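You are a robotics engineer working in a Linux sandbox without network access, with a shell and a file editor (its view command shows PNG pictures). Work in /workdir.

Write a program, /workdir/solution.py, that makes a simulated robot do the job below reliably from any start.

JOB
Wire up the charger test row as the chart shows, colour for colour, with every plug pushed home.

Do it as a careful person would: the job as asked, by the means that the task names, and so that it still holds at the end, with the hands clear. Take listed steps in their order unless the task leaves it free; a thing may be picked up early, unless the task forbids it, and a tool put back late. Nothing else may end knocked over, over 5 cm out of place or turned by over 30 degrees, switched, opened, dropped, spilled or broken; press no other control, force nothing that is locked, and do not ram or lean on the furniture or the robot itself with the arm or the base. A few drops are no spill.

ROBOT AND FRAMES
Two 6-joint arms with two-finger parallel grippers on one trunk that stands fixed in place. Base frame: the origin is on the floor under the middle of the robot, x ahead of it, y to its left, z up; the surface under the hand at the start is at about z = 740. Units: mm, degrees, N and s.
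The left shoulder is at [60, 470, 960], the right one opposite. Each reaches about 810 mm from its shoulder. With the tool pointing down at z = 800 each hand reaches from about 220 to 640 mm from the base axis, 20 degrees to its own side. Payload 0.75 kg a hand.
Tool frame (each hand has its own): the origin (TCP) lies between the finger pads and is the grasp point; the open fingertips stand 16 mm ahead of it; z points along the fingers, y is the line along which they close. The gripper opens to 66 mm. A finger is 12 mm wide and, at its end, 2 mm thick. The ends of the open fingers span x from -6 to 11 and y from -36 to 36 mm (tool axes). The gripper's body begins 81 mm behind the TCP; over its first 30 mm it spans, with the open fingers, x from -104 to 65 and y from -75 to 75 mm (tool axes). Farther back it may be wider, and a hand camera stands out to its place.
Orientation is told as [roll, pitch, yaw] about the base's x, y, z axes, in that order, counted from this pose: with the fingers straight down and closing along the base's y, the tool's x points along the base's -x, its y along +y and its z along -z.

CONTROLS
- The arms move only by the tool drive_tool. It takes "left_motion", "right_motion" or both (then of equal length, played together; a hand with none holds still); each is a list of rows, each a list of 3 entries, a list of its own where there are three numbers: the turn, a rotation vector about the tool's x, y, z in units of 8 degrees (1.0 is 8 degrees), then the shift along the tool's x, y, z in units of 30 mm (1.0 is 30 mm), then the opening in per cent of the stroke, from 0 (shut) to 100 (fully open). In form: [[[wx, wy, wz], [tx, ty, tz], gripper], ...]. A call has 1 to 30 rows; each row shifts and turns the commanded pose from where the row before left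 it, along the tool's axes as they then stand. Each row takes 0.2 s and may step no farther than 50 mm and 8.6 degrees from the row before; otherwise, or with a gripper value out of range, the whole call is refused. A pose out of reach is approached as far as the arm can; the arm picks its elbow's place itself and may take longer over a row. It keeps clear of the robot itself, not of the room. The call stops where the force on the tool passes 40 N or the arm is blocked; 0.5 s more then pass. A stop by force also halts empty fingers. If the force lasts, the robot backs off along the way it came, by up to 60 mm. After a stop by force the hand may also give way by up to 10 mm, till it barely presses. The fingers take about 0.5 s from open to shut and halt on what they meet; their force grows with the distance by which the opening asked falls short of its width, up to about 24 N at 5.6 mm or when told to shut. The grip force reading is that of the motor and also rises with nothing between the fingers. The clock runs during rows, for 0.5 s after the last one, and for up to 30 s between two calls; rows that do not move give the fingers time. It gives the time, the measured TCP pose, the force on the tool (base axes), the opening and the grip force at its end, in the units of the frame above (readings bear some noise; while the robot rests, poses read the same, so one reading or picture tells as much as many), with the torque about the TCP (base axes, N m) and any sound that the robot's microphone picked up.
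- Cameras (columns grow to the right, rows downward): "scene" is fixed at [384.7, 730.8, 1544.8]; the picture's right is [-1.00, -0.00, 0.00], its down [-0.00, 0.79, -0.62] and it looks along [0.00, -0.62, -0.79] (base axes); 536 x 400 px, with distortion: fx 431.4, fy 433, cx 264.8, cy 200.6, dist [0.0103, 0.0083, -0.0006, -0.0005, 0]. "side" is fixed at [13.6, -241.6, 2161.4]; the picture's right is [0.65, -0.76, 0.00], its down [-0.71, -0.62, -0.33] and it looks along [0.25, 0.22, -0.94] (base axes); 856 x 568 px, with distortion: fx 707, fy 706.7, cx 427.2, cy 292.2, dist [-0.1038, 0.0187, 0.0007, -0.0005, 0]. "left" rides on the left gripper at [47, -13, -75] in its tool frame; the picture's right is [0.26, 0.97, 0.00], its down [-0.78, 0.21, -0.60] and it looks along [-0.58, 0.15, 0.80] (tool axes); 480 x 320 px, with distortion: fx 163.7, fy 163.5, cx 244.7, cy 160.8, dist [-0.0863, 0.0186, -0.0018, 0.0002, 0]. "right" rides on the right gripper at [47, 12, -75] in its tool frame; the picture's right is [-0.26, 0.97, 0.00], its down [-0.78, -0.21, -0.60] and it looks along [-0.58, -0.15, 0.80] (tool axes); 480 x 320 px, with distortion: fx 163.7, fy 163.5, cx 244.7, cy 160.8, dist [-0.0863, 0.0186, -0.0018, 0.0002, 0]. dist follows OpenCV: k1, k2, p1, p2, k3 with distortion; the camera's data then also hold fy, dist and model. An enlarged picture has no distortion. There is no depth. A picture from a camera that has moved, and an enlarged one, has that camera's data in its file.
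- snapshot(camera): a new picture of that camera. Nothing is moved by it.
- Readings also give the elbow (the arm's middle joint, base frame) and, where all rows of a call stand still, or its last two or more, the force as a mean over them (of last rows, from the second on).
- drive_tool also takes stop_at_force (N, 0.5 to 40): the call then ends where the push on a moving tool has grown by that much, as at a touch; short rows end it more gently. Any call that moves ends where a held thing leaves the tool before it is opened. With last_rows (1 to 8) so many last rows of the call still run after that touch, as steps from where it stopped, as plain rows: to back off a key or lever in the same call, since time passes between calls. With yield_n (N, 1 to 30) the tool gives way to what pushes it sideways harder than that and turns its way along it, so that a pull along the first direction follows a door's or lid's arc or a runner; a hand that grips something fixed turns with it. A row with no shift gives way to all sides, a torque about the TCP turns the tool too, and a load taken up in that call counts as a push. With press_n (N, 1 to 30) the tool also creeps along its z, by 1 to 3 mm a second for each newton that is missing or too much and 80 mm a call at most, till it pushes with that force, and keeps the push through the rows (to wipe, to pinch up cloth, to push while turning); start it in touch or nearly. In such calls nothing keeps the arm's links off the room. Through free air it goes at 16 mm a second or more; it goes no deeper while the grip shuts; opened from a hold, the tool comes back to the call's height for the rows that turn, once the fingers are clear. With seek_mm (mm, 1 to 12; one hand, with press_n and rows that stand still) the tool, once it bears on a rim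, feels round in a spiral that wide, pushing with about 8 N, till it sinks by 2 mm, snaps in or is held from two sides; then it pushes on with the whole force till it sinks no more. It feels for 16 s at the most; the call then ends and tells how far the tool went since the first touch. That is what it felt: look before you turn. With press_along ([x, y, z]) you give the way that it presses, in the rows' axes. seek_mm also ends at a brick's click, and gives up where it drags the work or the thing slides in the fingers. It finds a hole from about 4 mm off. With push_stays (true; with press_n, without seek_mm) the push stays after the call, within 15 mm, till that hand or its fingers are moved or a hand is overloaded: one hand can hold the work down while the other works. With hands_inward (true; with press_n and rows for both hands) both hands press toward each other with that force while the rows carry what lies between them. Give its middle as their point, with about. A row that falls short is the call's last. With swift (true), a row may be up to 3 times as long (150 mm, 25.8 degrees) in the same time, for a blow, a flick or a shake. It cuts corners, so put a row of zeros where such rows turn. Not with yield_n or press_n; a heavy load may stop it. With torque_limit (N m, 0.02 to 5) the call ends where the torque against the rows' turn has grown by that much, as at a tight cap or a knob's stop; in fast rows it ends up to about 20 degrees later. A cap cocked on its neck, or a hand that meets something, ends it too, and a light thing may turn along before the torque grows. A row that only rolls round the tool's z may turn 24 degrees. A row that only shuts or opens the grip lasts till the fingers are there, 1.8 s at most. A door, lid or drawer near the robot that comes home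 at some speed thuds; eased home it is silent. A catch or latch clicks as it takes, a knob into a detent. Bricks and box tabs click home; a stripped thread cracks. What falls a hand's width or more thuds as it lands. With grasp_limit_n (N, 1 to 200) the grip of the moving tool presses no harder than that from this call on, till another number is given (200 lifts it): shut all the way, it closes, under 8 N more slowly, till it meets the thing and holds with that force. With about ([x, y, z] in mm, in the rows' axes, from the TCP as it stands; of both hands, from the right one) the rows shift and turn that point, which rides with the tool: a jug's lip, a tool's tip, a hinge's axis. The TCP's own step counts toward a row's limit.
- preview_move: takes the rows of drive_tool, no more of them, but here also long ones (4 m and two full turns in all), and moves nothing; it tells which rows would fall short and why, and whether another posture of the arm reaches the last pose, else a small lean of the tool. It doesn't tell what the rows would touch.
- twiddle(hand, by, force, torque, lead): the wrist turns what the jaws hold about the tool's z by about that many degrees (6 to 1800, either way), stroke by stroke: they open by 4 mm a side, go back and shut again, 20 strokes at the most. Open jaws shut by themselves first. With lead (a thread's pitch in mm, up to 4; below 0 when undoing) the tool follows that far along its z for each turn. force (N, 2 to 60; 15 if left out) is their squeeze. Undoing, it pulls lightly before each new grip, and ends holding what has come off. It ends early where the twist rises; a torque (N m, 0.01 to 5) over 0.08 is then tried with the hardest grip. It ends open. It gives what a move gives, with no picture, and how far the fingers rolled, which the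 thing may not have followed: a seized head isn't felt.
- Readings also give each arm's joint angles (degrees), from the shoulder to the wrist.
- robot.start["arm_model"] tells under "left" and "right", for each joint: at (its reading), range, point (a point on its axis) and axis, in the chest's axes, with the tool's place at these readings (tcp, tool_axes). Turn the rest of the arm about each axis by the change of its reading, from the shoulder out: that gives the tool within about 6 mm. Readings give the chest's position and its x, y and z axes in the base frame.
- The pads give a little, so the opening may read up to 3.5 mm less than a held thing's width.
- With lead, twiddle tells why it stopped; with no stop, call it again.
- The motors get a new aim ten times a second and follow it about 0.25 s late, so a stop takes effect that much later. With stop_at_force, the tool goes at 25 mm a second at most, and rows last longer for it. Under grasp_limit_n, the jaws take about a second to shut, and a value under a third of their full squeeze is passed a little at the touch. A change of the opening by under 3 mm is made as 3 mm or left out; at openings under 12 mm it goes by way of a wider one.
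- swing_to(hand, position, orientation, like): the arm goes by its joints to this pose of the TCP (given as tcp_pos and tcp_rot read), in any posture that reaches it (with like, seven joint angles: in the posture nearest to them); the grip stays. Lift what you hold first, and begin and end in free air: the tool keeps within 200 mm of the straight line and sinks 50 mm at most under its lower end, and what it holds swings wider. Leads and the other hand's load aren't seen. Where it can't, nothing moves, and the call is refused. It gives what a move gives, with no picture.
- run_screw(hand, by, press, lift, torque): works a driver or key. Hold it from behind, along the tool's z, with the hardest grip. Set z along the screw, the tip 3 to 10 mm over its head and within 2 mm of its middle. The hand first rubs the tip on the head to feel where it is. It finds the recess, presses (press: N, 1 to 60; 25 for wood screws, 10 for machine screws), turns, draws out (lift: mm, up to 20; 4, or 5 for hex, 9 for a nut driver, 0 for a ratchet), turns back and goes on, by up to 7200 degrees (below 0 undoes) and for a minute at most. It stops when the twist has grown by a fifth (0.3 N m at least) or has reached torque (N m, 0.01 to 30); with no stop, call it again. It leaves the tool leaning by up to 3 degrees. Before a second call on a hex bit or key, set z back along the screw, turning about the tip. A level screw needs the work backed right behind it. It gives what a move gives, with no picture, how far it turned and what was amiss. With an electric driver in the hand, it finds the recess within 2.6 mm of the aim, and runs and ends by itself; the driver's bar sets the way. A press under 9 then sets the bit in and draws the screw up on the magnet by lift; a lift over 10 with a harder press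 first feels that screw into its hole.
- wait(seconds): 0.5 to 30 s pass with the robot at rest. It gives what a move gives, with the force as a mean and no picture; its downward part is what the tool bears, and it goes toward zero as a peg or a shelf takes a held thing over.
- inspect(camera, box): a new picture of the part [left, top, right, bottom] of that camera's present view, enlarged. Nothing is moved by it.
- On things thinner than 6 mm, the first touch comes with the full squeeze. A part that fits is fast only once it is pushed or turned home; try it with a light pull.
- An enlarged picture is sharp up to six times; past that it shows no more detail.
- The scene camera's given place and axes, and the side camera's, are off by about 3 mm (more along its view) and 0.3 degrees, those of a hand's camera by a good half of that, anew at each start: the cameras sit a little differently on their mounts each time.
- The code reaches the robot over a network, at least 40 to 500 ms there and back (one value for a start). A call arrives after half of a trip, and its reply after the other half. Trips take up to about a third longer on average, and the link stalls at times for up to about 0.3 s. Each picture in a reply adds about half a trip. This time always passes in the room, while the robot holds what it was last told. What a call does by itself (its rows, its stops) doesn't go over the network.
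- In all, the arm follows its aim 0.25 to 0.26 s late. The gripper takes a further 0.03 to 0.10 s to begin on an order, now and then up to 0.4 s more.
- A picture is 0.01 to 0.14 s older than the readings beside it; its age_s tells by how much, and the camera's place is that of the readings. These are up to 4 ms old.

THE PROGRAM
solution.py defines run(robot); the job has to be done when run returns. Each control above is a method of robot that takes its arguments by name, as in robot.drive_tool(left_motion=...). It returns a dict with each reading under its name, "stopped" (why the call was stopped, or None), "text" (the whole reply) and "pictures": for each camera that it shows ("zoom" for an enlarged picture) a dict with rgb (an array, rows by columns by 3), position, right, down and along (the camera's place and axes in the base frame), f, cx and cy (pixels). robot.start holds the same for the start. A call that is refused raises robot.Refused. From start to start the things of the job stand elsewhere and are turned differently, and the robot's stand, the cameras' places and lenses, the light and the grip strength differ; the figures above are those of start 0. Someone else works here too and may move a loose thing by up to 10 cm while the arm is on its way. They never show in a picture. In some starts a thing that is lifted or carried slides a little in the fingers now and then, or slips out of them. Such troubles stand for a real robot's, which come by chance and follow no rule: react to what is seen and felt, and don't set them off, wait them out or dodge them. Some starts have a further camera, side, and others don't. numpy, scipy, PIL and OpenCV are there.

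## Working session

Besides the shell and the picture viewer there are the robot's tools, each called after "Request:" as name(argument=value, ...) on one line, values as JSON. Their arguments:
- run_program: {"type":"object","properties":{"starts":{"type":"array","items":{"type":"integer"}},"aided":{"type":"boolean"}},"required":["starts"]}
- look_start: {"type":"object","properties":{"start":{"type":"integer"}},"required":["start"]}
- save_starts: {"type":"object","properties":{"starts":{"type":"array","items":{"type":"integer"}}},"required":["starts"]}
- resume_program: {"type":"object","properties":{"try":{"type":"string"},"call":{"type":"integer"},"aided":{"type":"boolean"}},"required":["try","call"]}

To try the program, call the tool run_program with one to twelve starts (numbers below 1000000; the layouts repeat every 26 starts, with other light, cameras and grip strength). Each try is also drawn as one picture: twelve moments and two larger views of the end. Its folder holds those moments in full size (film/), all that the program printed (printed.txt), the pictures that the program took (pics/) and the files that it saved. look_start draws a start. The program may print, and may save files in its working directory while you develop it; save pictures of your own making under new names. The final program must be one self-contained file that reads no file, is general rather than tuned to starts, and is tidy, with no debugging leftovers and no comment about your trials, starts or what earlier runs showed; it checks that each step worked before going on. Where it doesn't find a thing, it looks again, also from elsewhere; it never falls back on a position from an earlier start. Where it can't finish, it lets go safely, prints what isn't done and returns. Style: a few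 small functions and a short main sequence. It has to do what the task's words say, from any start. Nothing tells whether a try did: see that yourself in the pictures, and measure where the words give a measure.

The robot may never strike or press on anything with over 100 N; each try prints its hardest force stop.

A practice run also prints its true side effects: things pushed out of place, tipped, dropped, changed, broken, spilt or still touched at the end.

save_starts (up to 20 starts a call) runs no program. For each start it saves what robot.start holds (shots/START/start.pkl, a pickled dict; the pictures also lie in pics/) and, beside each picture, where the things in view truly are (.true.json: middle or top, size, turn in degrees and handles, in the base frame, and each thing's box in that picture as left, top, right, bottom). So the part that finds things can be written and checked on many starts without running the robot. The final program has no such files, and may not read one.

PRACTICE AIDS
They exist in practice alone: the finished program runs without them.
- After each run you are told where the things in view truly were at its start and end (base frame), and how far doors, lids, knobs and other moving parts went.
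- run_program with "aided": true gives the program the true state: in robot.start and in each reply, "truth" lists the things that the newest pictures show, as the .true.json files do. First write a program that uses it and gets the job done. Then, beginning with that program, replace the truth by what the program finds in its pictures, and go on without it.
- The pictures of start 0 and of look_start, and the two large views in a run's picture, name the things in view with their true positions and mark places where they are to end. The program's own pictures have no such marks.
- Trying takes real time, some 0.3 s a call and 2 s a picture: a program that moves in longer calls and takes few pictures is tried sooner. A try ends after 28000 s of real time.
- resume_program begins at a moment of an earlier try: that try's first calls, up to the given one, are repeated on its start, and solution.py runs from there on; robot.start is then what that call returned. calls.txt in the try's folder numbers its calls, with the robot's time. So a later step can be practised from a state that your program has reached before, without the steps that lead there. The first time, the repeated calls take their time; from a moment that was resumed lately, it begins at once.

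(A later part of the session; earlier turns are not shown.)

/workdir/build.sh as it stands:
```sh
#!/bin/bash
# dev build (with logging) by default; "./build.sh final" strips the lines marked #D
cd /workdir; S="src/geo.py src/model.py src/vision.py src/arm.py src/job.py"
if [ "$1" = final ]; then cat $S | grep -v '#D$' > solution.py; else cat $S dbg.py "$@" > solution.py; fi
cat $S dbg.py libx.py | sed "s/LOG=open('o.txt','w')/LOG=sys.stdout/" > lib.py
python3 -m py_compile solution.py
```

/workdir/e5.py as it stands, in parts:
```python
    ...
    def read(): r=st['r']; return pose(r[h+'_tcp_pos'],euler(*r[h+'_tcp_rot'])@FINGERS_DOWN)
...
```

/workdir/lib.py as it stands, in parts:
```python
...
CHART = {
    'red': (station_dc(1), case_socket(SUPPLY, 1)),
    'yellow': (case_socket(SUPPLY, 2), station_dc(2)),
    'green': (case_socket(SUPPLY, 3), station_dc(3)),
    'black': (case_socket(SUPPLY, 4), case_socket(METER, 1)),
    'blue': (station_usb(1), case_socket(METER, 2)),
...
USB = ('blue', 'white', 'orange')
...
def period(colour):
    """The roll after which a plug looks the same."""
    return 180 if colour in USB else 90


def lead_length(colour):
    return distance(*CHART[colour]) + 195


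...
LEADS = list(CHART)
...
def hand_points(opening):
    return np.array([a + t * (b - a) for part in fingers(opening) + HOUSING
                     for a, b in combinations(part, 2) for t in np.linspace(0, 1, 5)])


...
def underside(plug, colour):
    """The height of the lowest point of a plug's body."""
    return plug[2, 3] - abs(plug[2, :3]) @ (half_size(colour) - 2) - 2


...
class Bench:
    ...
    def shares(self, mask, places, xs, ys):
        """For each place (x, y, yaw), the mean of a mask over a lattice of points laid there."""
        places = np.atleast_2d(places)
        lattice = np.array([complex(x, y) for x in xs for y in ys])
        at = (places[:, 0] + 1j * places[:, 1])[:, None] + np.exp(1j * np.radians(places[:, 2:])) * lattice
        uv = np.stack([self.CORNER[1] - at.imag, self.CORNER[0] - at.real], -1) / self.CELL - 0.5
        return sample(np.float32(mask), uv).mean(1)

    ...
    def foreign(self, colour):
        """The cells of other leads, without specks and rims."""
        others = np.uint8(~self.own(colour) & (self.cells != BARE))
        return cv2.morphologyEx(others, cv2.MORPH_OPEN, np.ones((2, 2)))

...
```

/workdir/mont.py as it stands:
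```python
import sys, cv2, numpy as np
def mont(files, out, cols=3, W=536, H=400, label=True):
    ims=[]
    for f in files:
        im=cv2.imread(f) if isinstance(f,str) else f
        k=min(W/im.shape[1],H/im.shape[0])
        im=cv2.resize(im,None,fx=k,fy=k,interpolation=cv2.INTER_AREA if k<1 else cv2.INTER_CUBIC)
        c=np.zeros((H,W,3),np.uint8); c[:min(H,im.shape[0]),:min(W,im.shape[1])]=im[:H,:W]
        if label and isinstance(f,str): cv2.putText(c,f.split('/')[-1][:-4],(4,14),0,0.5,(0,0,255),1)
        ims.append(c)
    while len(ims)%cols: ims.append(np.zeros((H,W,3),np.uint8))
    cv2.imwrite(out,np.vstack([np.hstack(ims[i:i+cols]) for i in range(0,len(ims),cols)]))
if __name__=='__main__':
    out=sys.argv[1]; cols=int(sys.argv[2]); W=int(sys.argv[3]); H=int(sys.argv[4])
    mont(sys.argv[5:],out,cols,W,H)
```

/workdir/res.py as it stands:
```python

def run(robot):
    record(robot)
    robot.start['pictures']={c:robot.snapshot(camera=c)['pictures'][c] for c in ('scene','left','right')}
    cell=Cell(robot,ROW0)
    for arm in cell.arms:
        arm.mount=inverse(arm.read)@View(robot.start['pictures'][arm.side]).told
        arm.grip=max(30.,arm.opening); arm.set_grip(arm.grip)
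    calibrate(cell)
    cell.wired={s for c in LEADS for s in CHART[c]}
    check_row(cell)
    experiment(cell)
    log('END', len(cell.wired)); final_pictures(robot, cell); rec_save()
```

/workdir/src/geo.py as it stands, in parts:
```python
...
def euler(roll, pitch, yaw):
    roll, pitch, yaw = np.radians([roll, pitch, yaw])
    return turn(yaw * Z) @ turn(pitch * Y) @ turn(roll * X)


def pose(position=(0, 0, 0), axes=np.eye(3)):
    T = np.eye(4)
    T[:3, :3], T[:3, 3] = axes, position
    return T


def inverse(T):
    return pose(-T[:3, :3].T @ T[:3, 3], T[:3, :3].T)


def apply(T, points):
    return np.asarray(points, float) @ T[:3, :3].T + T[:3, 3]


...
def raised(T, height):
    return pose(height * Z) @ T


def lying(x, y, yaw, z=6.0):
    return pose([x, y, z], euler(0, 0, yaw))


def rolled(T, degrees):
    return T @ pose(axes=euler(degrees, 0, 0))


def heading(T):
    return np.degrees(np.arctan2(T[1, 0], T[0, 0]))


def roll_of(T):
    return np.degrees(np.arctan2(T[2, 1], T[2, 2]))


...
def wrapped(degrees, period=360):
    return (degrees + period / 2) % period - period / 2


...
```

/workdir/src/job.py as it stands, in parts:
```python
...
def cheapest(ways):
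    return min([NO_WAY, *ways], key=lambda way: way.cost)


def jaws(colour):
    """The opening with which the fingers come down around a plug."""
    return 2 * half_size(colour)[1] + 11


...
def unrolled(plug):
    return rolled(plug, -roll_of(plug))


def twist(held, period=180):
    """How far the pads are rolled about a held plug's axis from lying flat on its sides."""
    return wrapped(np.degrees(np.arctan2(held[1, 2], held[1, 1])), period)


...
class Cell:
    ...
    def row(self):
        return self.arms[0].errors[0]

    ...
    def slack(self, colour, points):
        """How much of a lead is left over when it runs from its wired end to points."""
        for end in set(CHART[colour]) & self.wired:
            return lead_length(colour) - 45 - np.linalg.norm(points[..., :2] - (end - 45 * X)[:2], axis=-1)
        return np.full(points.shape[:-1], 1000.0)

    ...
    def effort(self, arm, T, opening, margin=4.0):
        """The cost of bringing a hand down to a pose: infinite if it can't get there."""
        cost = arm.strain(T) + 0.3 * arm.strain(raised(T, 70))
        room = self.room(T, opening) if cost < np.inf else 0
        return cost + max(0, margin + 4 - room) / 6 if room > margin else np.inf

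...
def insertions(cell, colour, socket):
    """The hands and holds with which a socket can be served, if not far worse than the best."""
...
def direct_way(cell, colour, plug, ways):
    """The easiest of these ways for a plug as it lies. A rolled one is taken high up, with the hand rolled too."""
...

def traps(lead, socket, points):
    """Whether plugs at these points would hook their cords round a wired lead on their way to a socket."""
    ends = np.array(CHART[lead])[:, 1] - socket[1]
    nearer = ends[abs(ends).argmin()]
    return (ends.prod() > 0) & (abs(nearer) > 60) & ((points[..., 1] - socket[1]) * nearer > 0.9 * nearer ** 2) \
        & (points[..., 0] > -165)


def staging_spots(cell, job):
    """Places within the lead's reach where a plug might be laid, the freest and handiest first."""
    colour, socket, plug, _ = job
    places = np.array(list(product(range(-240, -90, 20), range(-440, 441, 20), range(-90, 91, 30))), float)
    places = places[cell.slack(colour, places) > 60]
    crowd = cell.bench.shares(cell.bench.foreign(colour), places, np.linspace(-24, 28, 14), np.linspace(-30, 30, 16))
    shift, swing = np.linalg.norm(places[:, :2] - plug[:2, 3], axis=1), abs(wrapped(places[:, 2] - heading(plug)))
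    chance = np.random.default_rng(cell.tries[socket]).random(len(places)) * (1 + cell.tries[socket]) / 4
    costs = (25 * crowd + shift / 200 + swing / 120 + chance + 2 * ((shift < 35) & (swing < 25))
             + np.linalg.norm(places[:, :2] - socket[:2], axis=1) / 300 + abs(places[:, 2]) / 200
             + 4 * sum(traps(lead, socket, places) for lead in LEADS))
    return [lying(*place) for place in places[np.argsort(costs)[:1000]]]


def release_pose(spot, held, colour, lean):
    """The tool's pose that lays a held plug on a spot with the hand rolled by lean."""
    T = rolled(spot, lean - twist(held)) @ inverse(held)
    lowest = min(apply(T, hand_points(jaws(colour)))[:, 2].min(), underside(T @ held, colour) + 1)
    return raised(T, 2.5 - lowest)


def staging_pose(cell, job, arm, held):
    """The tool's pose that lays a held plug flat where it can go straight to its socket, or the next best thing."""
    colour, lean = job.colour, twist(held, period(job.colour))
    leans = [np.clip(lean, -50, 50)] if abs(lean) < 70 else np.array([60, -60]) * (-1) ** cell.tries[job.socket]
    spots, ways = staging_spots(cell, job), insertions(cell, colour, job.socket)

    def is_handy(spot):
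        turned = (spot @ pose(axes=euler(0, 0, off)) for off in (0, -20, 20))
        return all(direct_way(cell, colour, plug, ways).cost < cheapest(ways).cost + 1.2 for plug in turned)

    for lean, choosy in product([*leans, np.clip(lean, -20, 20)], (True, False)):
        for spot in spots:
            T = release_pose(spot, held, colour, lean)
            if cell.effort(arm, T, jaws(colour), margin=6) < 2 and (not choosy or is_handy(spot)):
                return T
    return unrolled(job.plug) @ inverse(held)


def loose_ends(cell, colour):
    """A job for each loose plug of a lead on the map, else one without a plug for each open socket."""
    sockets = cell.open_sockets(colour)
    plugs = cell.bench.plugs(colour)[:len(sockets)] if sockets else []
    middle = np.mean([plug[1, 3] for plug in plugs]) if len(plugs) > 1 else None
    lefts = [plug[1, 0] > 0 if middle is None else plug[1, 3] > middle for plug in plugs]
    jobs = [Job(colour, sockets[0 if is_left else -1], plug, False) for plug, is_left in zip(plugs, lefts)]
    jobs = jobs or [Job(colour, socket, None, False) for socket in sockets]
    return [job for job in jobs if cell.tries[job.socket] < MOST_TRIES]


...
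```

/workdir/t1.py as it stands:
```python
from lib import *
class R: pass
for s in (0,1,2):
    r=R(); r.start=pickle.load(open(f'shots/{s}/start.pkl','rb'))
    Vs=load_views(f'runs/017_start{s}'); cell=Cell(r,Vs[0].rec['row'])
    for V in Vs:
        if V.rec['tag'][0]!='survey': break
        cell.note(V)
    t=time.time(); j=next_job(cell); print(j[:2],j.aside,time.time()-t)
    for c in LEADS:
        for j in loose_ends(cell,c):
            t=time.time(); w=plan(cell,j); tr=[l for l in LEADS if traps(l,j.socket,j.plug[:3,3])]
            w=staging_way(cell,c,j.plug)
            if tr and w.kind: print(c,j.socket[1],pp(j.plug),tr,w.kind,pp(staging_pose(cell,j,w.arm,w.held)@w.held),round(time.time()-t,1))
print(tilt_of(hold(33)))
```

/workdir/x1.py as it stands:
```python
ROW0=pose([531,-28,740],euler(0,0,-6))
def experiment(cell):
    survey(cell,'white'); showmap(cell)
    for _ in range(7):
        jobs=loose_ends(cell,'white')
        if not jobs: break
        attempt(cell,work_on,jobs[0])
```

```bash
cd /workdir && sed -n 375,392p src/job.py; cat dbg.py; cat v.sh; ls runs | tail -8
```

```text
    near = [other for other in cell.bench.plugs(colour) if distance(other[:3, 3], plug[:3, 3]) < 25]
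    seen = sight_plug(view, colour, resting_poses(near[0] if near else plug, colour, view.pose[:3, 3]), 4)
    if seen is None:
        cell.bench.mistaken += [(colour, other[:3, 3]) for other in near[:1]]
        return None
    return pose(seen[:3, 3], euler(roll_of(seen), 0, heading(seen)))


def sight_held(arm, colour, held, slack):
    """A picture of the plug in the fingers, and its pose there: None if it is not as it should be."""
    view = arm.look((arm.tool @ held)[:3, 3] + 8 * X, 4)
    rec_view(arm, view, ('held', colour, held, slack))  #D
    held, guesses = pinched(held), []
    for roll, pitch in product({0, round(twist(held, 90))}, (0, -9, 9, -18, 18)):
        guess = rolled(pose(held[:3, 3], euler(0, pitch, 0) @ held[:3, :3]), roll)
        guesses.append((inverse(arm.camera) @ guess, abs(pitch) / 8 + abs(held_width(guess, colour) - arm.opening)))
    fit = fit_plug(view, colour, guesses, spread([slack, 1.5, slack], [2 * slack, 2 * slack, 1]), slack)
    view.hide(apply(fit.pose, corners(-half_size(colour), half_size(colour))), 2)


import pickle, time, sys
np.set_printoptions(precision=2, suppress=True, linewidth=200)
LOG=open('o.txt','w'); NPIC=[0]; T0=time.time()
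def log(*a): print(*a,file=LOG,flush=True)
def rpyof(T): return Rotation.from_matrix(T[:3,:3]).as_euler('xyz',degrees=True).round(1)
def pp(T): return f'{T[:3,3].round(1)} {rpyof(T)}'
def brief(a): return [l for l in a.reply['text'].split('\n') if not l.startswith(('left','right','chest','time'))]
def overlay(view,items,k=1):
    im=np.clip(view.rgb[:,:,::-1],0,255).astype(np.uint8).copy()
    im=cv2.resize(im,None,fx=k,fy=k,interpolation=cv2.INTER_CUBIC)
    cs,_=cv2.findContours(cv2.resize((view.clear>0).astype(np.uint8),None,fx=k,fy=k,interpolation=0),cv2.RETR_LIST,cv2.CHAIN_APPROX_NONE); cv2.drawContours(im,cs,-1,(255,255,0),1)
    for eye,outline,col in items:
        local,uv,*_=lay_out(view,eye,outline)
        for u,z in zip(uv,local[:,2]):
            if z>20 and abs(u).max()<3000: cv2.circle(im,tuple(np.round((u+.5)*k-.5).astype(int)),1,col,-1)
    return im
def show(view,name,row=False,plug=None):
    it=[(view.pose,row_outline,(0,255,0))] if row else []
    if plug: it.append((inverse(plug[1]),partial(plug_outline,colour=plug[0]),(255,0,255)))
    NPIC[0]+=1; cv2.imwrite(f'd{NPIC[0]:03d}_{name}.jpg',overlay(view,it)); log(f'    [d{NPIC[0]:03d}]')
def mapimage(b):
    pal=np.array([TONES[c][::-1] for c in LEADS]+[TONES['wood'][::-1]*0.7],np.uint8); im=pal[b.cells.astype(int)].copy(); im[b.stale&(b.cells==BARE)]=(70,95,105); im[~b.open]=(40,60,70)
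    for c in LEADS:
        for p in b.plugs(c):
            u=[tuple(int(v) for v in ((b.CORNER-q)[1::-1]/b.CELL)) for q in (p[:3,3],apply(p,35*X))]; cv2.arrowedLine(im,*u,(255,0,255),1,tipLength=0.3)
    return im
def showmap(cell):
    NPIC[0]+=1; cv2.imwrite(f'd{NPIC[0]:03d}_map.png',mapimage(cell.bench)); log(f'    [d{NPIC[0]:03d}] map',{c:len(cell.bench.plugs(c)) for c in LEADS})
def final_pictures(robot,cell):
    showmap(cell)
    for c in ('side','scene'):
        p=robot.start['pictures'].get(c)
        if p is None: continue
        V=View(p); u=V.pixels(apply(inverse(V.told)@cell.row,corners((-200,-400,0),(20,400,70)))); s=np.array(p['rgb'].shape[1::-1])
        box=np.r_[np.clip(u.min(0),0,s),np.clip(u.max(0),0,s)]
        cv2.imwrite(f'end_{c}.jpg',robot.inspect(camera=c,box=[int(x) for x in box])['pictures']['zoom']['rgb'][:,:,::-1])


REC={'views':[], 'drives':[], 'n':0}
def record(robot):
    for name in ('drive_tool','inspect','snapshot','wait','preview_move','swing_to'):
        def wrap(f):
            def g(*a,**k):
                REC['n']+=1
                return f(*a,**k)
            return g
        try: setattr(robot,name,wrap(getattr(robot,name)))
        except Exception as e: log('norec',name,e)
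def rec_view(arm,view,tag):
    REC['views'].append(dict(n=REC['n'],side=arm.side,pose=view.pose,gains=view.gains,opening=arm.opening,camera=arm.camera,row=arm.errors[0],tag=tag,tool=arm.tool))
def rec_drive(arm):
    r=arm.reply; s=arm.side
    REC['drives'].append((s,arm.chain.solve(arm.aim),arm.joints,r[s+'_ft_force'],r[s+'_moment'],r['time'],arm.opening))
def rec_save():
    pickle.dump(REC,open('rec.pkl','wb'))
#!/bin/bash
grep -E 'JOB|HOME|SETBACK|SHORT|END|plan|tug|settle|STOP|lay down' $1/o.txt | sed -E 's/\(0.0, /(/; s/ t ([0-9]+)\.[0-9]* call/ t\1 c/; s/  */ /g' | cut -c1-110 | awk '{printf "%s%s", (/^JOB/?"\n":" |"), $0}' | sed -E 's/\[ /[/g; s/ \]/]/g; s/([0-9])\.[0-9]*/\1/g; s/HOME [a-z]* \([^)]*\)/HOME/' | cut -c1-${2:-260}; echo
016_start0
016_start1
016_start2
017_start0
017_start1
017_start2
018_start2
019_start2
```

View /workdir/start0/pics/000_side.png

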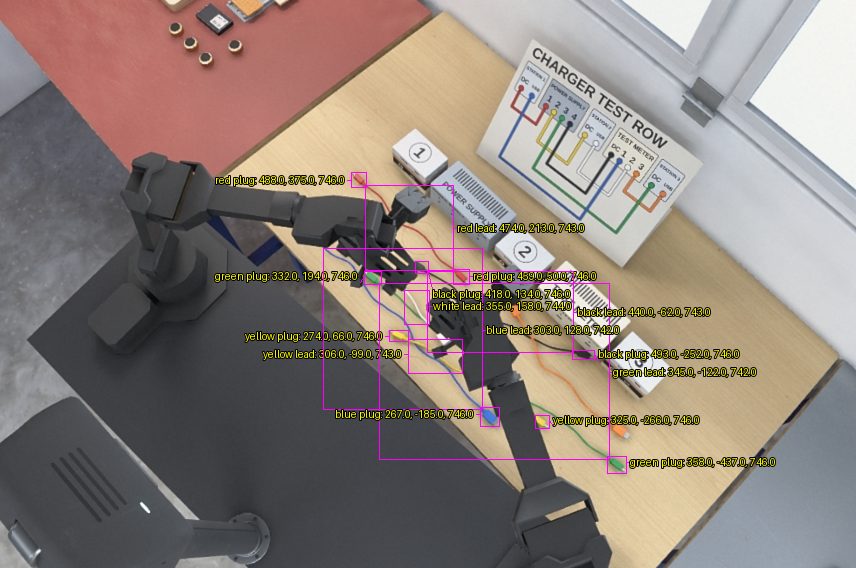

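```bash
cd /workdir && python3 - <<'E'
s=open('src/job.py').read()
s=s.replace('''def traps(lead, socket, points):
    """Whether plugs at these points would hook their cords round a wired lead on their way to a socket."""
    ends = np.array(CHART[lead])[:, 1] - socket[1]
    nearer = ends[abs(ends).argmin()]
    return (ends.prod() > 0) & (abs(nearer) > 60) & ((points[..., 1] - socket[1]) * nearer > 0.9 * nearer ** 2) \\
        & (points[..., 0] > -165)
''','''def traps(lead, socket, points, sag=165):
    """Whether plugs at these points would hook their cords round a wired lead on their way to a socket.
    sag is how far that lead's loop is taken to reach out from the row."""
    ends = np.array(CHART[lead])[:, 1] - socket[1]
    nearer = ends[abs(ends).argmin()]
    beyond = (points[..., 1] - socket[1]) * nearer > 0.9 * nearer ** 2
    return beyond & (points[..., 0] > -sag) & (ends.prod() > 0) & (abs(nearer) > 60)
''')
s=s.replace("4 * sum(traps(lead, socket, places) for lead in LEADS))","4 * sum(traps(lead, socket, places, np.inf) for lead in LEADS))")
open('src/job.py','w').write(s)
E
./build.sh && python3 t1.py; ./build.sh res.py x1.py
```

```text
('red', (0.0, 219.5, 33.9)) False 0.04928016662597656
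red 219.5 [-77.2  69.8   6. ] [  0.   0. -90.] ['green', 'black'] stage [-100.   200.     7.5] [  0.   0. -90.] 0.1
orange -219.5 [-48.8 -66.8   6. ] [ 0.  0. 70.] ['black', 'blue'] stage [-120.  -160.     8.4] [ 0.  0. 60.] 0.1
('blue', (0.0, -139.5, 33.9)) True 0.0650472640991211
red 219.5 [-99.8  24.8   6. ] [  0.   0. -90.] ['green', 'black'] stage [-100.   160.     7.5] [0. 0. 0.] 0.1
yellow 27.0 [-149.2 -416.2    6. ] [  0.   0. -90.] ['orange'] stage [-100.   -80.     7.5] [0. 0. 0.] 0.1
yellow 179.5 [-149.2  -80.2    6. ] [ 0.  0. 90.] ['black', 'white'] stage [-200.   120.     7.5] [ 0.  0. 60.] 0.1
black 99.5 [-144.8  245.8    6. ] [  0.   0. 100.] ['red'] stage [-160.   200.     7.5] [ 0.  0. 30.] 0.1
blue -139.5 [-128.2 -270.8    6. ] [  0.   0. -80.] ['orange'] stage [-100.  -200.     7.5] [  0.   0. -90.] 0.1
white -179.5 [-153.8   96.2    6. ] [  0.   0. -90.] ['yellow', 'black'] stage [-180.  -140.     7.5] [  0.   0. -60.] 0.1
white -27.0 [-92.2 431.2   6. ] [ 0.  0. 90.] ['red'] stage [-100.   -40.     7.5] [0. 0. 0.] 0.1
orange -219.5 [-61.2  -8.2   6. ] [ 0.  0. 90.] ['black', 'blue'] stage [-100.  -200.     7.5] [ 0.  0. 90.] 0.1
('green', (0.0, 139.5, 33.9)) True 0.05597400665283203
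red 219.5 [-98.2  46.8   6. ] [  0.   0. -90.] ['green', 'black'] stage [-140.   260.     7.5] [  0.   0. -90.] 0.1
yellow 179.5 [-144.8  -53.2    6. ] [ 0.  0. 70.] ['black', 'white'] stage [-200.    20.     7.5] [ 0.  0. 60.] 0.2
green 139.5 [-95.2 325.2   6. ] [ 0.  0. 90.] ['red'] stage [-140.   100.     7.5] [ 0.  0. 90.] 0.1
black -99.5 [-123.8 -209.8    6. ] [  0.   0. -80.] ['orange'] stage [-160.  -200.     7.5] [  0.   0. -90.] 0.1
white -179.5 [-155.2    7.8    6. ] [  0.   0. -70.] ['yellow', 'black'] stage [-180.  -120.     7.5] [  0.   0. -60.] 0.1
orange -219.5 [-48.2 -45.2   6. ] [ 0.  0. 90.] ['black', 'blue'] stage [-160.  -220.     7.5] [0. 0. 0.] 0.1
33.0
```

Request:
resume_program(try="017_start0", call=1070)

```text
start 0: the program ran to its end; ended at 1763 s after 189 calls; force stops 5, the hardest at 40 N; side effects: none; picture: runs/020_start0/film.png
truly, at the start (base frame, mm): red lead middle [474.0, 213.0, 743.0]; red plug middle [488.0, 375.0, 746.0], turned -5.0 degrees; red plug middle [459.0, 50.0, 746.0], turned 175.0 degrees; yellow lead middle [306.0, -99.0, 743.0]; yellow plug middle [274.0, 66.0, 746.0], turned 13.0 degrees; yellow plug middle [325.0, -266.0, 746.0], turned -176.0 degrees; green lead middle [345.0, -122.0, 742.0]; green plug middle [332.0, 194.0, 746.0], turned 2.0 degrees; green plug middle [358.0, -437.0, 746.0], turned -178.0 degrees; black lead middle [440.0, -62.0, 743.0]; black plug middle [418.0, 134.0, 746.0], turned 5.0 degrees; black plug middle [493.0, -252.0, 746.0], turned -157.0 degrees; blue lead middle [303.0, 128.0, 742.0]; blue plug middle [340.0, 442.0, 746.0], turned -7.0 degrees; blue plug middle [267.0, -185.0, 746.0], turned 173.0 degrees; white lead middle [355.0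, 158.0, 744.0]
truly, at the end (base frame, mm): red lead middle [462.0, 268.0, 760.0]; red plug middle [552.0, 319.0, 770.0], turned -96.0 degrees; red plug middle [539.0, 194.0, 775.0], turned -95.0 degrees; yellow lead middle [454.0, 90.0, 771.0]; yellow plug middle [535.0, 155.0, 774.0], turned 84.0 degrees; yellow plug middle [518.0, 3.0, 770.0], turned 84.0 degrees; green lead middle [384.0, -92.0, 752.0]; green plug middle [531.0, 114.0, 774.0], turned -94.0 degrees; green plug middle [486.0, -313.0, 770.0], turned -97.0 degrees; black lead middle [443.0, 17.0, 759.0]; black plug middle [523.0, 76.0, 774.0], turned -97.0 degrees; black plug middle [505.0, -123.0, 774.0], turned -97.0 degrees; blue lead middle [303.0, 128.0, 742.0]; blue plug middle [340.0, 442.0, 746.0], turned -7.0 degrees; blue plug middle [267.0, -185.0, 746.0], turned 173.0 degrees; white lead middle [374.0, -137.0, 756.0]
```

```bash
cd /workdir && ./v.sh runs/020_start0 400; grep -E 'CHECK|LOST|HEARD|EASED|FAILED|END|STOP' runs/020_start0/o.txt | cut -c1-150; ls runs/020_start0/d* | tail -30
```

```text
JOB white (-27, 68) [-189 -17 6] [0 0 0] try 0 t1544 c 48 | plan stage left 0 (20, 0) lies -89 clutter 0 | lay down [-140 -60 13] [69 0 -0] twist -89
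JOB white (-27, 68) [-147 -60 6] [0 0 -50] try 1 t1584 c 72 | plan stage left 0 (20, -12) lies 64 clutter 0 | lay down [-154 -60 10] [0 0 -49] twist 88 | SETBACK outer out of reach
JOB white (-27, 68) False try 2 t1617 c 88
JOB white (-27, 68) [-162 -39 6] [0 0 -40] try 2 t1626 c 93 | plan stage left 0 (20, -12) lies 67 clutter 0 | lay down [-120 -40 11] [69 0 -0] twist -89
JOB white (-27, 68) [-133 -36 6] [0 0 -30] try 3 t1662 c 114 | plan stage left 0 (20, -12) lies 68 clutter 0 | lay down [-120 -80 11] [69 0 -30] twist -89
JOB white (-27, 68) [-148 -66 6] [0 0 -40] try 4 t1690 c 136 | plan insert right 1 (30, 24) lies 58 clutter 0 | settle [-153 -64 6] [0 0 -41] twist -34 step [1 0 -3 34 0 -0] | lay down [-100 -120 7] [0 0 -30] twist -0
JOB white (-27, 68) [-125 -105 6] [0 0 -40] try 5 t1741 c 173 | plan stage right 0 (20, -12) lies 69 clutter 0 | lay down [-132 -100 10] [0 0 -48] twist 88 | SETBACK outer out of reach |END 10

CHECK green (0.0, -292.0, 29.9) 54 0.98 [-0.28  0.63  0.44] [-5.3 -0.4 -1.3]
CHECK orange (0.0, -346.0, 68.0) 53 0.95 [ 0.14  0.18 -0.89] [ 0.7 -0.2 -0.1]
CHECK black (0.0, -99.5, 33.9) 47 0.87 [-0.72  0.02  0.33] [ 6.4  0.4 -0.6]
CHECK blue (0.0, -139.5, 33.9) 0 0.0 [ 0.  0. -0.] [0. 0. 0.]
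CHECK blue (0.0, -139.5, 33.9) 0 0.0 [ 0.  0. -0.] [0. 0. 0.]
LOST blue (0.0, -139.5, 33.9) False
CHECK white (0.0, -179.5, 33.9) 48 0.86 [ 0.17 -0.69 -0.82] [ 0.6  0.3 -1. ]
CHECK orange (0.0, -219.5, 33.9) 56 0.98 [ 0.33 -1.32 -1.07] [-2.1 -0.7 -0.4]
CHECK yellow (0.0, 27.0, 29.9) 49 0.91 [-0.58 -0.24  0.75] [24.6 -0.5 -0. ]
CHECK white (0.0, -27.0, 68.0) 7 0.13 [-5.88  1.73  0.06] [-0.9  0.1 -0.6]
CHECK white (0.0, -27.0, 68.0) 6 0.11 [-4.29  0.    0.03] [-0.1 -0.   0. ]
LOST white (0.0, -27.0, 68.0) False
CHECK red (0.0, 219.5, 33.9) 50 1.0 [ 0.54  1.6  -0.34] [1.1 3.5 1.2]
CHECK yellow (0.0, 179.5, 33.9) 48 0.94 [ 0.17  1.23 -0.5 ] [0.1 1.7 1.4]
CHECK green (0.0, 139.5, 33.9) 49 0.96 [-0.05  0.06  0.06] [-5.1  1.   1.5]
CHECK black (0.0, 99.5, 33.9) 46 0.85 [-3.52  2.13  4.1 ] [-16.6  -1.   -0.7]
CHECK black (0.0, 99.5, 33.9) 42 0.81 [-4.62  1.35  1.35] [-9.2  2.2 -0.7]
LOST black (0.0, 99.5, 33.9) True
CHECK red (0.0, 346.0, 29.9) 48 0.91 [ 0.06  0.28 -0.76] [ 1.9 -0.5  0.7]
CHECK blue (0.0, 292.0, 68.0) 0 0.0 [0. 0. 0.] [0. 0. 0.]
CHECK blue (0.0, 292.0, 68.0) 0 0.0 [-0.  0.  0.] [0. 0. 0.]
LOST blue (0.0, 292.0, 68.0) False
END 10
runs/020_start0/d010_survey.jpg
runs/020_start0/d011_survey.jpg
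runs/020_start0/d012_map.png
runs/020_start0/d013_sight_white.jpg
runs/020_start0/d014_survey.jpg
runs/020_start0/d015_sight_white.jpg
runs/020_start0/d016_lifted_white.jpg
runs/020_start0/d017_laid_white.jpg
runs/020_start0/d018_sight_white.jpg
runs/020_start0/d019_sight_white.jpg
runs/020_start0/d020_lifted_white.jpg
runs/020_start0/d021_survey.jpg
runs/020_start0/d022_survey.jpg
runs/020_start0/d023_sight_white.jpg
runs/020_start0/d024_sight_white.jpg
runs/020_start0/d025_lifted_white.jpg
runs/020_start0/d026_laid_white.jpg
runs/020_start0/d027_sight_white.jpg
runs/020_start0/d028_sight_white.jpg
runs/020_start0/d029_lifted_white.jpg
runs/020_start0/d030_laid_white.jpg
runs/020_start0/d031_sight_white.jpg
runs/020_start0/d032_sight_white.jpg
runs/020_start0/d033_lifted_white.jpg
runs/020_start0/d034_lifted_white.jpg
runs/020_start0/d035_laid_white.jpg
runs/020_start0/d036_sight_white.jpg
runs/020_start0/d037_sight_white.jpg
runs/020_start0/d038_lifted_white.jpg
runs/020_start0/d039_map.png
```

```bash
cd /workdir && for r in runs/01[4-7]_start*; do echo $r; ./v.sh $r 230 | grep -E 'JOB (white|blue|orange)' | sed -E 's/ try [0-9]+ t[0-9]+ c [0-9]+//; s/ clutter [0-9]+//; s/\| settle[^|]*/|settle/; s/JOB //' | cut -c1-150 | head -14; done 2>/dev/null | head -120; python3 mont.py m.png 4 400 267 runs/020_start0/d0{13,15,16,17,31,32,33,34}_*
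```

```text
runs/014_start25
orange (-346, 66) [-62 -287 6] [0 0 -70] insert right 0 try 0 t 345 157 | plan insert right 0 [0 -25 0] |HOME
white (-179, 32) [-50 -14 6] [0 0 -80] stage left 1 try 0 t 351 435 | plan stage left 1 [14 -34 -8] | lay down [-100 -40 6] [0 0 0]
orange (-219, 32) [-137 -96 6] [0 0 90] insert right 0 try 0 t 541 535 | plan insert right 0 [0 -35 0] |HOME
blue (292, 66) [-264 355 6] [0 0 90] stage left 0 try 0 t 1752 1848 | plan insert left 0 [0 -25 0] |STOP left stopped in row 1 (left hand): the force 
blue (292, 66) [-264 353 6] [0 0 90] stage left 0 try 1 t 1880 1852 | plan insert left 0 [0 -25 0] |STOP left stopped in row 1 (left hand): the force 
blue (292, 66) [-260 353 6] [0 0 90] insert left 0 try 2 t 1906 1852 | plan insert left 0 [0 -25 0] |STOP left stopped in row 1 (left hand): the force
blue (-139, 32) [-272 -283 6] [0 0 -90] stage right 0 try 0 t 1933 1852 | plan stage right 0 [-12 -19 4] | lay down [-220 -260 6] [0 0 -90]
blue (-139, 32) [-221 -258 6] [0 0 -90] stage right 0 try 1 t 1938 1970 | plan stage right 0 [0 -20 0] | lay down [-180 -260 6] [0 0 -90]
blue (-139, 32) [-177 -257 6] [0 0 -90] stage right 0 try 2 t 1938 2003 | plan stage right 0 [0 -20 0] | lay down [-100 -180 6] [0 0 -90]
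blue (-139, 32) [-95 -182 6] [0 0 -80] insert right 0 try 3 t 1938 2037 | plan insert right 0 [0 -35 0] |HOME
blue (292, 66) [-258 353 6] [0 0 90] insert left 0 try 3 t 1938 2123 | plan insert left 0 [0 -25 0] |HOME
runs/015_start27
runs/015_start29
runs/015_start33
runs/015_start37
runs/015_start40
runs/015_start46
runs/016_start0
orange (-219, 33) [-48 -63 6] [0 0 70] try 0 t 188 | plan stage right 0 [-12 -19 4] | lay down [-100 -160 6] [0 0 60]
orange (-346, 68) [-51 -431 6] [0 0 -30] try 0 t 404 | plan insert right 0 [0 -20 0] |HOME
orange (-219, 33) [-101 -161 6] [0 0 60] try 1 t 457 | plan insert right 0 [0 -20 0] |HOME
white (-27, 68) [-191 332 6] [0 0 90] try 0 t 1070 | plan stage left 0 [0 -20 0] | lay down [-180 140 6] [0 0 90]
white (-27, 68) [-191 162 6] [0 0 120] try 1 t 1104 | plan insert right 1 [0 -50 0] | SETBACK outer out of reach
white (-27, 68) [-191 158 6] [0 0 120] try 2 t 1121 | plan insert right 1 [0 -50 0] | SETBACK outer out of reach
blue (-139, 33) [-243 -187 6] [0 0 -90] try 0 t 1146 | plan insert right 0 [0 -30 0] |STOP right stopped in row 2 (right hand): the force on the tool 
blue (292, 68) [-237 446 6] [0 0 90] try 0 t 1280
blue (292, 68) [-237 400 6] [0 0 90] try 0 t 1287 | plan insert left 0 [0 -25 0] |HOME
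white (-179, 33) [-177 23 6] [0 0 -130] try 0 t 1338 | plan stage left 0 [0 -20 0] | lay down [-120 -20 6] [0 0 0]
white (-179, 33) [-120 -38 6] [0 0 -10] try 1 t 1384 | plan insert right 0 [0 -30 0] | lay down [-100 -40 6] [0 0 0]
white (-179, 33) [-95 -57 6] [0 0 -10] try 2 t 1413 | plan insert right 0 [0 -30 0] | lay down [-100 -40 6] [0 0 0]
white (-179, 33) [-95 -54 6] [0 0 -10] try 3 t 1437 | plan insert right 0 [0 -30 0] | lay down [-100 -40 6] [0 0 0]
white (-27, 68) [-191 158 6] [0 0 120] try 3 t 1459
runs/016_start1
orange (-346, 68) [-50 -330 6] [0 0 -90] try 0 t 100 | plan stage right 1 [12 -19 -4] | lay down [-100 -340 6] [0 0 -90]
orange (-219, 33) [-59 -17 6] [0 0 90] try 0 t 380 | plan insert right 0 [0 -20 0] |HOME
orange (-346, 68) [-98 -341 6] [0 0 -90] try 1 t 440 | plan insert right 0 [0 -45 0] |HOME
white (-27, 68) [-92 428 6] [0 0 90] try 0 t 988 | plan insert left 0 [0 -45 0] |STOP left stopped in row 2 (left hand): the force on the tool passed 
white (-27, 68) [-101 416 6] [0 0 70] try 1 t 1220 | plan insert left 0 [0 -45 0] |STOP left stopped in row 2 (left hand): the force on the tool passe
blue (292, 68) [-203 358 6] [0 0 100] try 0 t 1461 | plan insert left 0 [0 -25 0] |HOME
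blue (-139, 33) [-129 -272 6] [0 0 -80] try 0 t 1519 | plan stage right 0 [0 -20 0] | lay down [-100 -220 6] [0 0 -60]
blue (-139, 33) [-102 -222 6] [0 0 -50] try 1 t 1556 | plan stage right 0 [0 -20 0] | lay down [-100 -180 6] [0 0 0]
blue (-139, 33) [-104 -209 6] [0 0 -30] try 2 t 1592 | plan insert right 0 [0 -30 0] |STOP right stopped in row 4 (right hand): the force on the tool 
blue (-139, 33) [-97 -197 6] [0 0 -20] try 3 t 1804 | plan insert right 0 [0 -30 0] |STOP right stopped in row 2 (right hand): the force on the tool p
white (-179, 33) [-150 142 6] [0 0 -60] try 0 t 2410 | plan stage left 0 [0 -5 0] | lay down [-100 80 6] [0 0 30]
white (-179, 33) [-93 80 6] [0 0 0] try 1 t 2444 | plan insert right 1 [0 -35 0] |HOME
white (-27, 68) False try 2 t 2516
white (-27, 68) [-147 53 6] [0 0 120] try 2 t 2524 | plan stage right 0 [0 -20 0] | lay down [-120 -60 6] [0 0 30]
runs/016_start2
orange (-219, 33) [-44 -45 6] [0 0 90] try 0 t 794 | plan stage right 1 [-22 -4 1] | lay down [-120 -120 6] [0 0 90]
orange (-346, 68) [-36 -374 6] [0 0 -90] try 0 t 841
orange (-219, 33) [-130 -64 6] [0 0 70] try 1 t 990 | plan stage right 0 [0 -20 0] | SETBACK outer the fingers are empty
orange (-219, 33) [-136 -64 6] [0 0 80] try 2 t 1020
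white (-27, 68) [-203 345 6] [0 0 100] try 0 t 1168 | plan insert left 0 [0 -50 0] |STOP left stopped in row 2 (left hand): the force on the tool pass
orange (-219, 33) [-150 -54 6] [0 0 80] try 2 t 1497 | plan insert right 0 [0 -20 0] | lay down [-160 -100 6] [0 0 60]
blue (292, 68) [-243 424 6] [0 0 90] try 0 t 1539 | plan insert left 0 [0 -25 0] |HOME
blue (-139, 33) [-246 -212 6] [0 0 -90] try 0 t 1611 | plan None None inf None | tug blue [-248 -168 2] [0 0 -90] right 1
blue (-139, 33) [-164 -151 6] [0 0 -70] try 1 t 1653 | plan insert right 0 [0 -30 0] |STOP right stopped in row 2 (right hand): the force on the tool 
white (-179, 33) [-143 56 6] [0 0 -40] try 0 t 1751 | plan stage left 0 [0 -20 0] | lay down [-120 -40 6] [0 0 0]
white (-179, 33) [-113 -41 6] [0 0 0] try 1 t 1791 | plan insert right 0 [0 -30 0] | lay down [-140 -160 6] [0 0 0]
white (-179, 33) [-135 -162 6] [0 0 -10] try 2 t 1831 | plan insert right 0 [0 -30 0] | SETBACK the plug does not go in | lay down [-140 -160 6] [0 0 
white (-179, 33) [-132 -158 6] [0 0 0] try 3 t 2032 | plan insert right 0 [0 -30 0] |STOP right stopped in row 2 (right hand): the force on the tool p
white (-27, 68) False try 1 t 2184
runs/017_start0
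orange (-346, 68) [-74 -386 6] [0 0 -80] | plan insert right 0 (20, 0) lies [2 2] |HOME
orange (-219, 33) [-48 -66 6] [0 0 70]
orange (-219, 33) [-55 -101 6] [0 0 70] | plan insert right 0 (30, 0) lies [-0 3] |settle| lay down [-100 -160 6] [0 0 60] twist 0
orange (-219, 33) [-100 -139 6] [0 0 60] | plan insert right 0 (20, 0) lies [1 3] |HOME
white (-27, 68) [-189 338 6] [0 0 100] | plan stage left 0 (20, 0) lies [-0 2] | lay down [-180 120 6] [0 0 90] twist 1
white (-179, 33) [-176 26 6] [0 0 -130] | plan stage left 0 (20, 12) lies [13 -5] | SETBACK outer the fingers are empty
white (-27, 68) [-200 157 6] [0 0 110]
white (-27, 68) False
white (-27, 68) [-197 193 6] [0 0 90] | plan insert right 0 (35, 0) lies [-0 -12] | SETBACK outer the plug is not where it was
white (-27, 68) [-195 192 6] [0 0 90] | plan insert right 1 (45, 0) lies [1 -0] | SETBACK the plug has shifted in the fingers | lay down [-200 140 6] 
white (-179, 33) [-213 32 6] [0 0 -170] | plan stage left 0 (20, 0) lies [5 1] | lay down [-140 -60 6] [0 0 -60] twist -2
white (-179, 33) [-138 -66 6] [0 0 -80] | plan insert right 0 (20, 5) lies [10 0] |settle|HOME
white (-27, 68) False
white (-27, 68) [-188 -11 6] [0 0 10] | plan stage left 0 (20, 0) lies [89 1] | lay down [-192 -19 6] [0 0 0] twist 89 | SETBACK outer out of reach
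runs/017_start1
orange (-219, 33) [-61 -8 6] [0 0 90] | plan insert right 0 (20, 0) lies [-0 0] |STOP right stopped in row 1 (right hand): the force on the tool passe
orange (-346, 68) [-52 -331 6] [0 0 -90]
orange (-346, 68) [-53 -393 6] [0 0 150] | plan insert right 0 (45, 0) lies [-1 15] |settle| SETBACK out of reach | lay down [-120 -395 6] [0 0 -22] t
orange (-346, 68) False |SHORT [" would meet the robot's body; short by 5 mm and 1 degrees)"]
orange (-346, 68) [-55 -430 6] [0 0 -130] |SHORT [" would meet the robot's body; short by 3 mm and 1 degrees)"]
orange (-346, 68) False
orange (-346, 68) [-76 -312 6] [0 0 40] | plan stage right 0 (5, 0) lies [-1 0] | lay down [-100 -320 6] [0 0 30] twist -0
orange (-346, 68) [-99 -316 6] [0 0 30] | plan stage right 0 (5, 0) lies [-0 1] | lay down [-100 -320 6] [0 0 30] twist -0
orange (-346, 68) [-99 -316 6] [0 0 40] | plan stage right 0 (5, 0) lies [1 0] | lay down [-100 -320 6] [0 0 30] twist -0
orange (-346, 68) [-97 -318 6] [0 0 30] | plan stage right 0 (5, 0) lies [-0 2] | lay down [-120 -340 6] [0 0 30] twist -0
orange (-346, 68) [-117 -337 6] [0 0 30] | plan stage right 0 (5, 0) lies [1 1] | lay down [-100 -320 6] [0 0 30] twist 0
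orange (-346, 68) [-97 -318 6] [0 0 30] | plan stage right 0 (5, 0) lies [0 1] | lay down [-120 -340 6] [0 0 30] twist -0
orange (-346, 68) [-115 -337 6] [0 0 30] | plan stage right 0 (5, 0) lies [1 1] | lay down [-100 -380 6] [0 0 -30] twist -0
white (-27, 68) [-92 431 6] [0 0 90] | plan insert left 0 (45, 0) lies [0 1] |HOME
runs/017_start2
orange (-219, 33) [-38 -45 6] [0 0 80] | plan stage right 1 (5, -22) lies [-0 1] |STOP right stopped in row 1 (right hand): the force on the tool pass
orange (-346, 68) [-38 -367 6] [0 0 -80] | plan stage right 2 (35, 0) lies [3 -4] | lay down [-100 -400 6] [0 0 -90] twist 1
orange (-219, 33) [-44 -43 6] [0 0 90]
orange (-219, 33) [-48 -80 6] [0 0 90] | plan stage right 0 (20, -12) lies [-1 1] | lay down [-160 -280 6] [0 0 90] twist -4
orange (-346, 68) [-98 -403 6] [0 0 -90]
orange (-219, 33) [-159 -279 6] [0 0 90] | plan insert right 0 (35, 0) lies [-1 2] |HOME
orange (-346, 68) False
orange (-346, 68) [-47 -182 6] [0 0 40] | plan stage right 1 (20, -22) lies [-4 12] | lay down [-160 -260 6] [0 0 0] twist -13
orange (-346, 68) [-154 -238 6] [0 0 30] | plan insert right 1 (20, 0) lies [-0 1] |HOME
white (-179, 33) [-153 1 6] [0 0 -70] | plan stage left 0 (20, 0) lies [-1 1] | lay down [-100 -20 6] [0 0 0] twist -0
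white (-179, 33) [-96 -23 6] [0 0 0] | plan insert right 0 (30, 0) lies [-0 6] |HOME
white (-27, 68) [-203 343 6] [0 0 100]
white (-27, 68) False
white (-27, 68) [-216 50 6] [0 0 110] | plan stage right 0 (20, 0) lies [-0 4] | lay down [-100 -20 6] [0 0 90] twist -0
```

View /workdir/m.png

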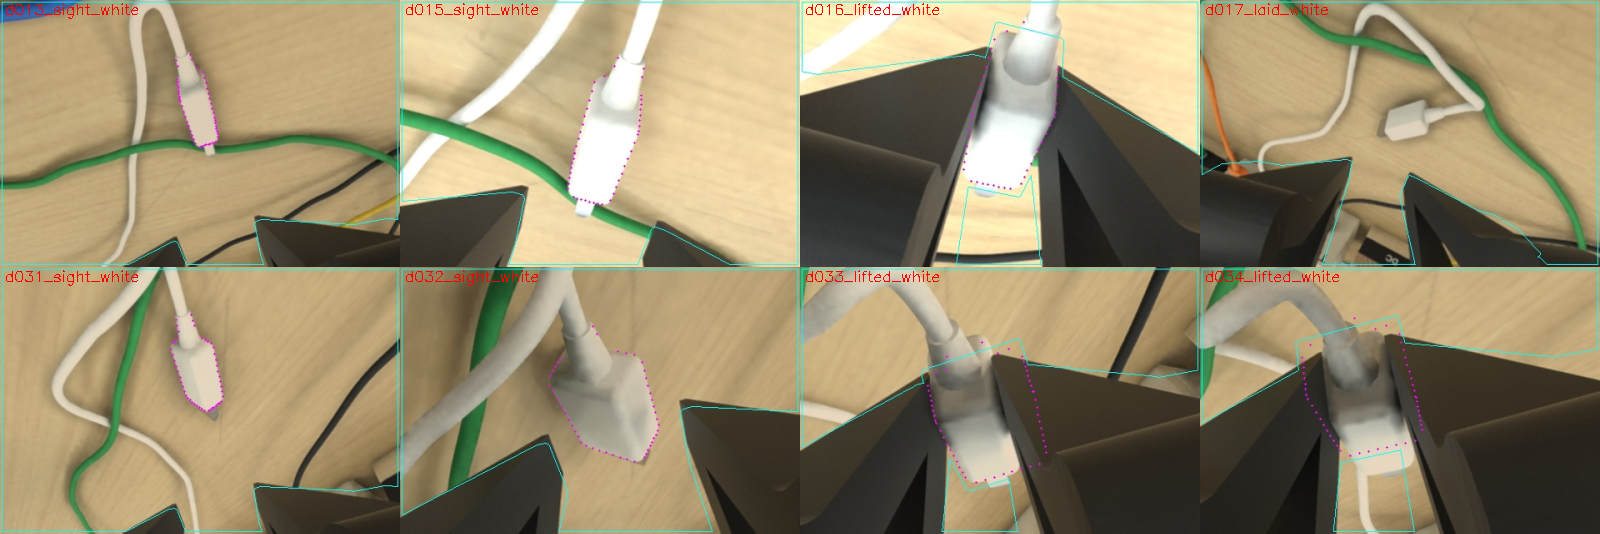

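```bash
cd /workdir && python3 - <<'E'
s=open('src/job.py').read()
a=s.index('def staging_spots'); b=s.index('def loose_ends')
s=s[:a]+'''def staging_spots(cell, job):
    """Places within the lead's reach where a plug might be laid, the freest and handiest first.
    If a bend in its cord rolls the plug over, the best places are those that draw the cord straight."""
    colour, socket, plug, _ = job
    places = np.array(list(product(range(-240, -90, 20), range(-440, 441, 20), range(-120, 121, 30))), float)
    places = places[cell.slack(colour, places) > 30]
    crowd = cell.bench.shares(cell.bench.foreign(colour), places, np.linspace(-24, 28, 14), np.linspace(-30, 30, 16))
    shift, swing = np.linalg.norm(places[:, :2] - plug[:2, 3], axis=1), abs(wrapped(places[:, 2] - heading(plug)))
    costs = 25 * crowd + np.random.default_rng(cell.tries[socket]).random(len(places)) * (1 + cell.tries[socket]) / 4
    costs += 2 * ((shift < 35) & (swing < 25)) + 4 * sum(traps(lead, socket, places, np.inf) for lead in LEADS)
    if colour in USB and abs(roll_of(plug)) > 30:
        other, = (end for end in CHART[colour] if end != socket)
        away = places[:, :2] - (other - 70 * X)[:2]
        bend = abs(wrapped(places[:, 2] - np.degrees(np.arctan2(away[:, 1], away[:, 0]))))
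        costs += bend / 30 + abs(np.linalg.norm(away, axis=1) - lead_length(colour) + 90) / 25
    else:
        costs += shift / 200 + swing / 120 + np.linalg.norm(places[:, :2] - socket[:2], axis=1) / 300
        costs += abs(places[:, 2]) / 200 + 2 * (cell.slack(colour, places) < 60)
    return [lying(*place) for place in places[np.argsort(costs)[:1000]]]


def release_pose(spot, held, colour, lean):
    """The tool's pose that lays a held plug on a spot with the hand rolled by lean."""
    T = rolled(spot, lean - twist(held)) @ inverse(held)
    points = hand_points(jaws(colour))
    heights = apply(T, points)[:, 2] - 8 * (points[:, 2] < -10)
    return raised(T, 2.5 - min(heights.min(), underside(T @ held, colour) + 1))


def staging_pose(cell, job, arm, held):
    """The tool's pose that lays a held plug flat where it can go straight to its socket, or the next best thing."""
    colour, lean = job.colour, twist(held, period(job.colour))
    if abs(lean) > 70:
        lean = -np.copysign(90, roll_of(job.plug)) * (-1) ** (cell.tries[job.socket] // 3)
    spots, ways = staging_spots(cell, job), insertions(cell, colour, job.socket)

    def is_handy(spot):
        turned = (spot @ pose(axes=euler(0, 0, off)) for off in (0, -20, 20))
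        return all(direct_way(cell, colour, plug, ways).cost < cheapest(ways).cost + 1.2 for plug in turned)

    for count, choosy, most in ((60, True, 45), (60, True, 20), (1000, True, 45), (1000, False, 45), (1000, False, 20)):
        for spot in spots[:count]:
            T = release_pose(spot, held, colour, np.clip(lean, -most, most))
            if cell.effort(arm, T, jaws(colour), margin=6) < 2 and (not choosy or is_handy(spot)):
                return T
    return unrolled(job.plug) @ inverse(held)


'''+s[b:]
open('src/job.py','w').write(s)
E
./build.sh res.py x1.py; grep -B12 'SETBACK outer' runs/020_start0/o.txt | cut -c1-160 | head -30
```

```text
  sight white [-154.2  -60.7    9.1] [ 64.6   0.1 -49.5] 43 0.88 merit 24.6 under -1.0
    [d018]
  plan stage left 0.05 (20, -12) lies 64.6 clutter 0
  sight white [-153.5  -60.1   11.4] [ 64.1   0.1 -49.4] 42 0.89 merit 27.8 under 1.3
    [d019]
    l [-1.43  0.51  4.63] [ 0.82 -0.02  1.37] [-11.4  16.9   3.5]
    l [-1.59  0.75 -0.3 ] [ 1.59 -0.39  2.39] [-10.3  15.7   4.8]
    l [-0.51 -0.66 -0.49] [ 1.94 -0.15  2.81] [-11.6  17.1   4.5]
  lowered [-0.51 -0.66 -0.49] [ 1.94 -0.15  2.81]
  held white [-0.4  0.4 15.7] [-87.9 -20.1 179.4] 10 0.45 merit 2.8 open 11.0 moved [-0.24 -0.1  -0.41 16.02  0.53  0.07]
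    [d020]
  lay down [-154.5  -60.2   10.1] [  0.    0.  -49.5] twist 88.06309602088879
  SETBACK outer out of reach
--
    [d036]
  plan stage right 0.11 (20, -12) lies 69.3 clutter 0
  sight white [-132.3 -100.7    9.8] [ 69.1   0.7 -48.7] 38 0.78 merit 23.9 under -0.3
    [d037]
    l [-0.15  1.32 10.81] [ 0.14 -0.23 -0.51] [-10.8 -15.3   4.8]
    l [0.43 1.14 7.3 ] [ 0.08 -0.83 -1.85] [ -7.8 -10.2   4.2]
    l [0.22 0.99 3.39] [-0.   -1.18 -1.93] [-10.3 -12.7   3.3]
    l [ 0.52 -0.27  0.29] [-0.16 -0.96 -1.8 ] [-10.3 -13.6   4.6]
  lowered [ 0.52 -0.27  0.29] [-0.16 -0.96 -1.8 ]
  held white [-1.7  0.3 15.7] [-88.2 -20.  179.5] 10 0.5 merit 4.0 open 11.0 moved [ 0.99  0.6  -0.24 10.4   0.46  0.04]
    [d038]
  lay down [-132.5 -100.4   10. ] [  0.    0.  -48.4] twist 88.41022560245699
  SETBACK outer out of reach
```

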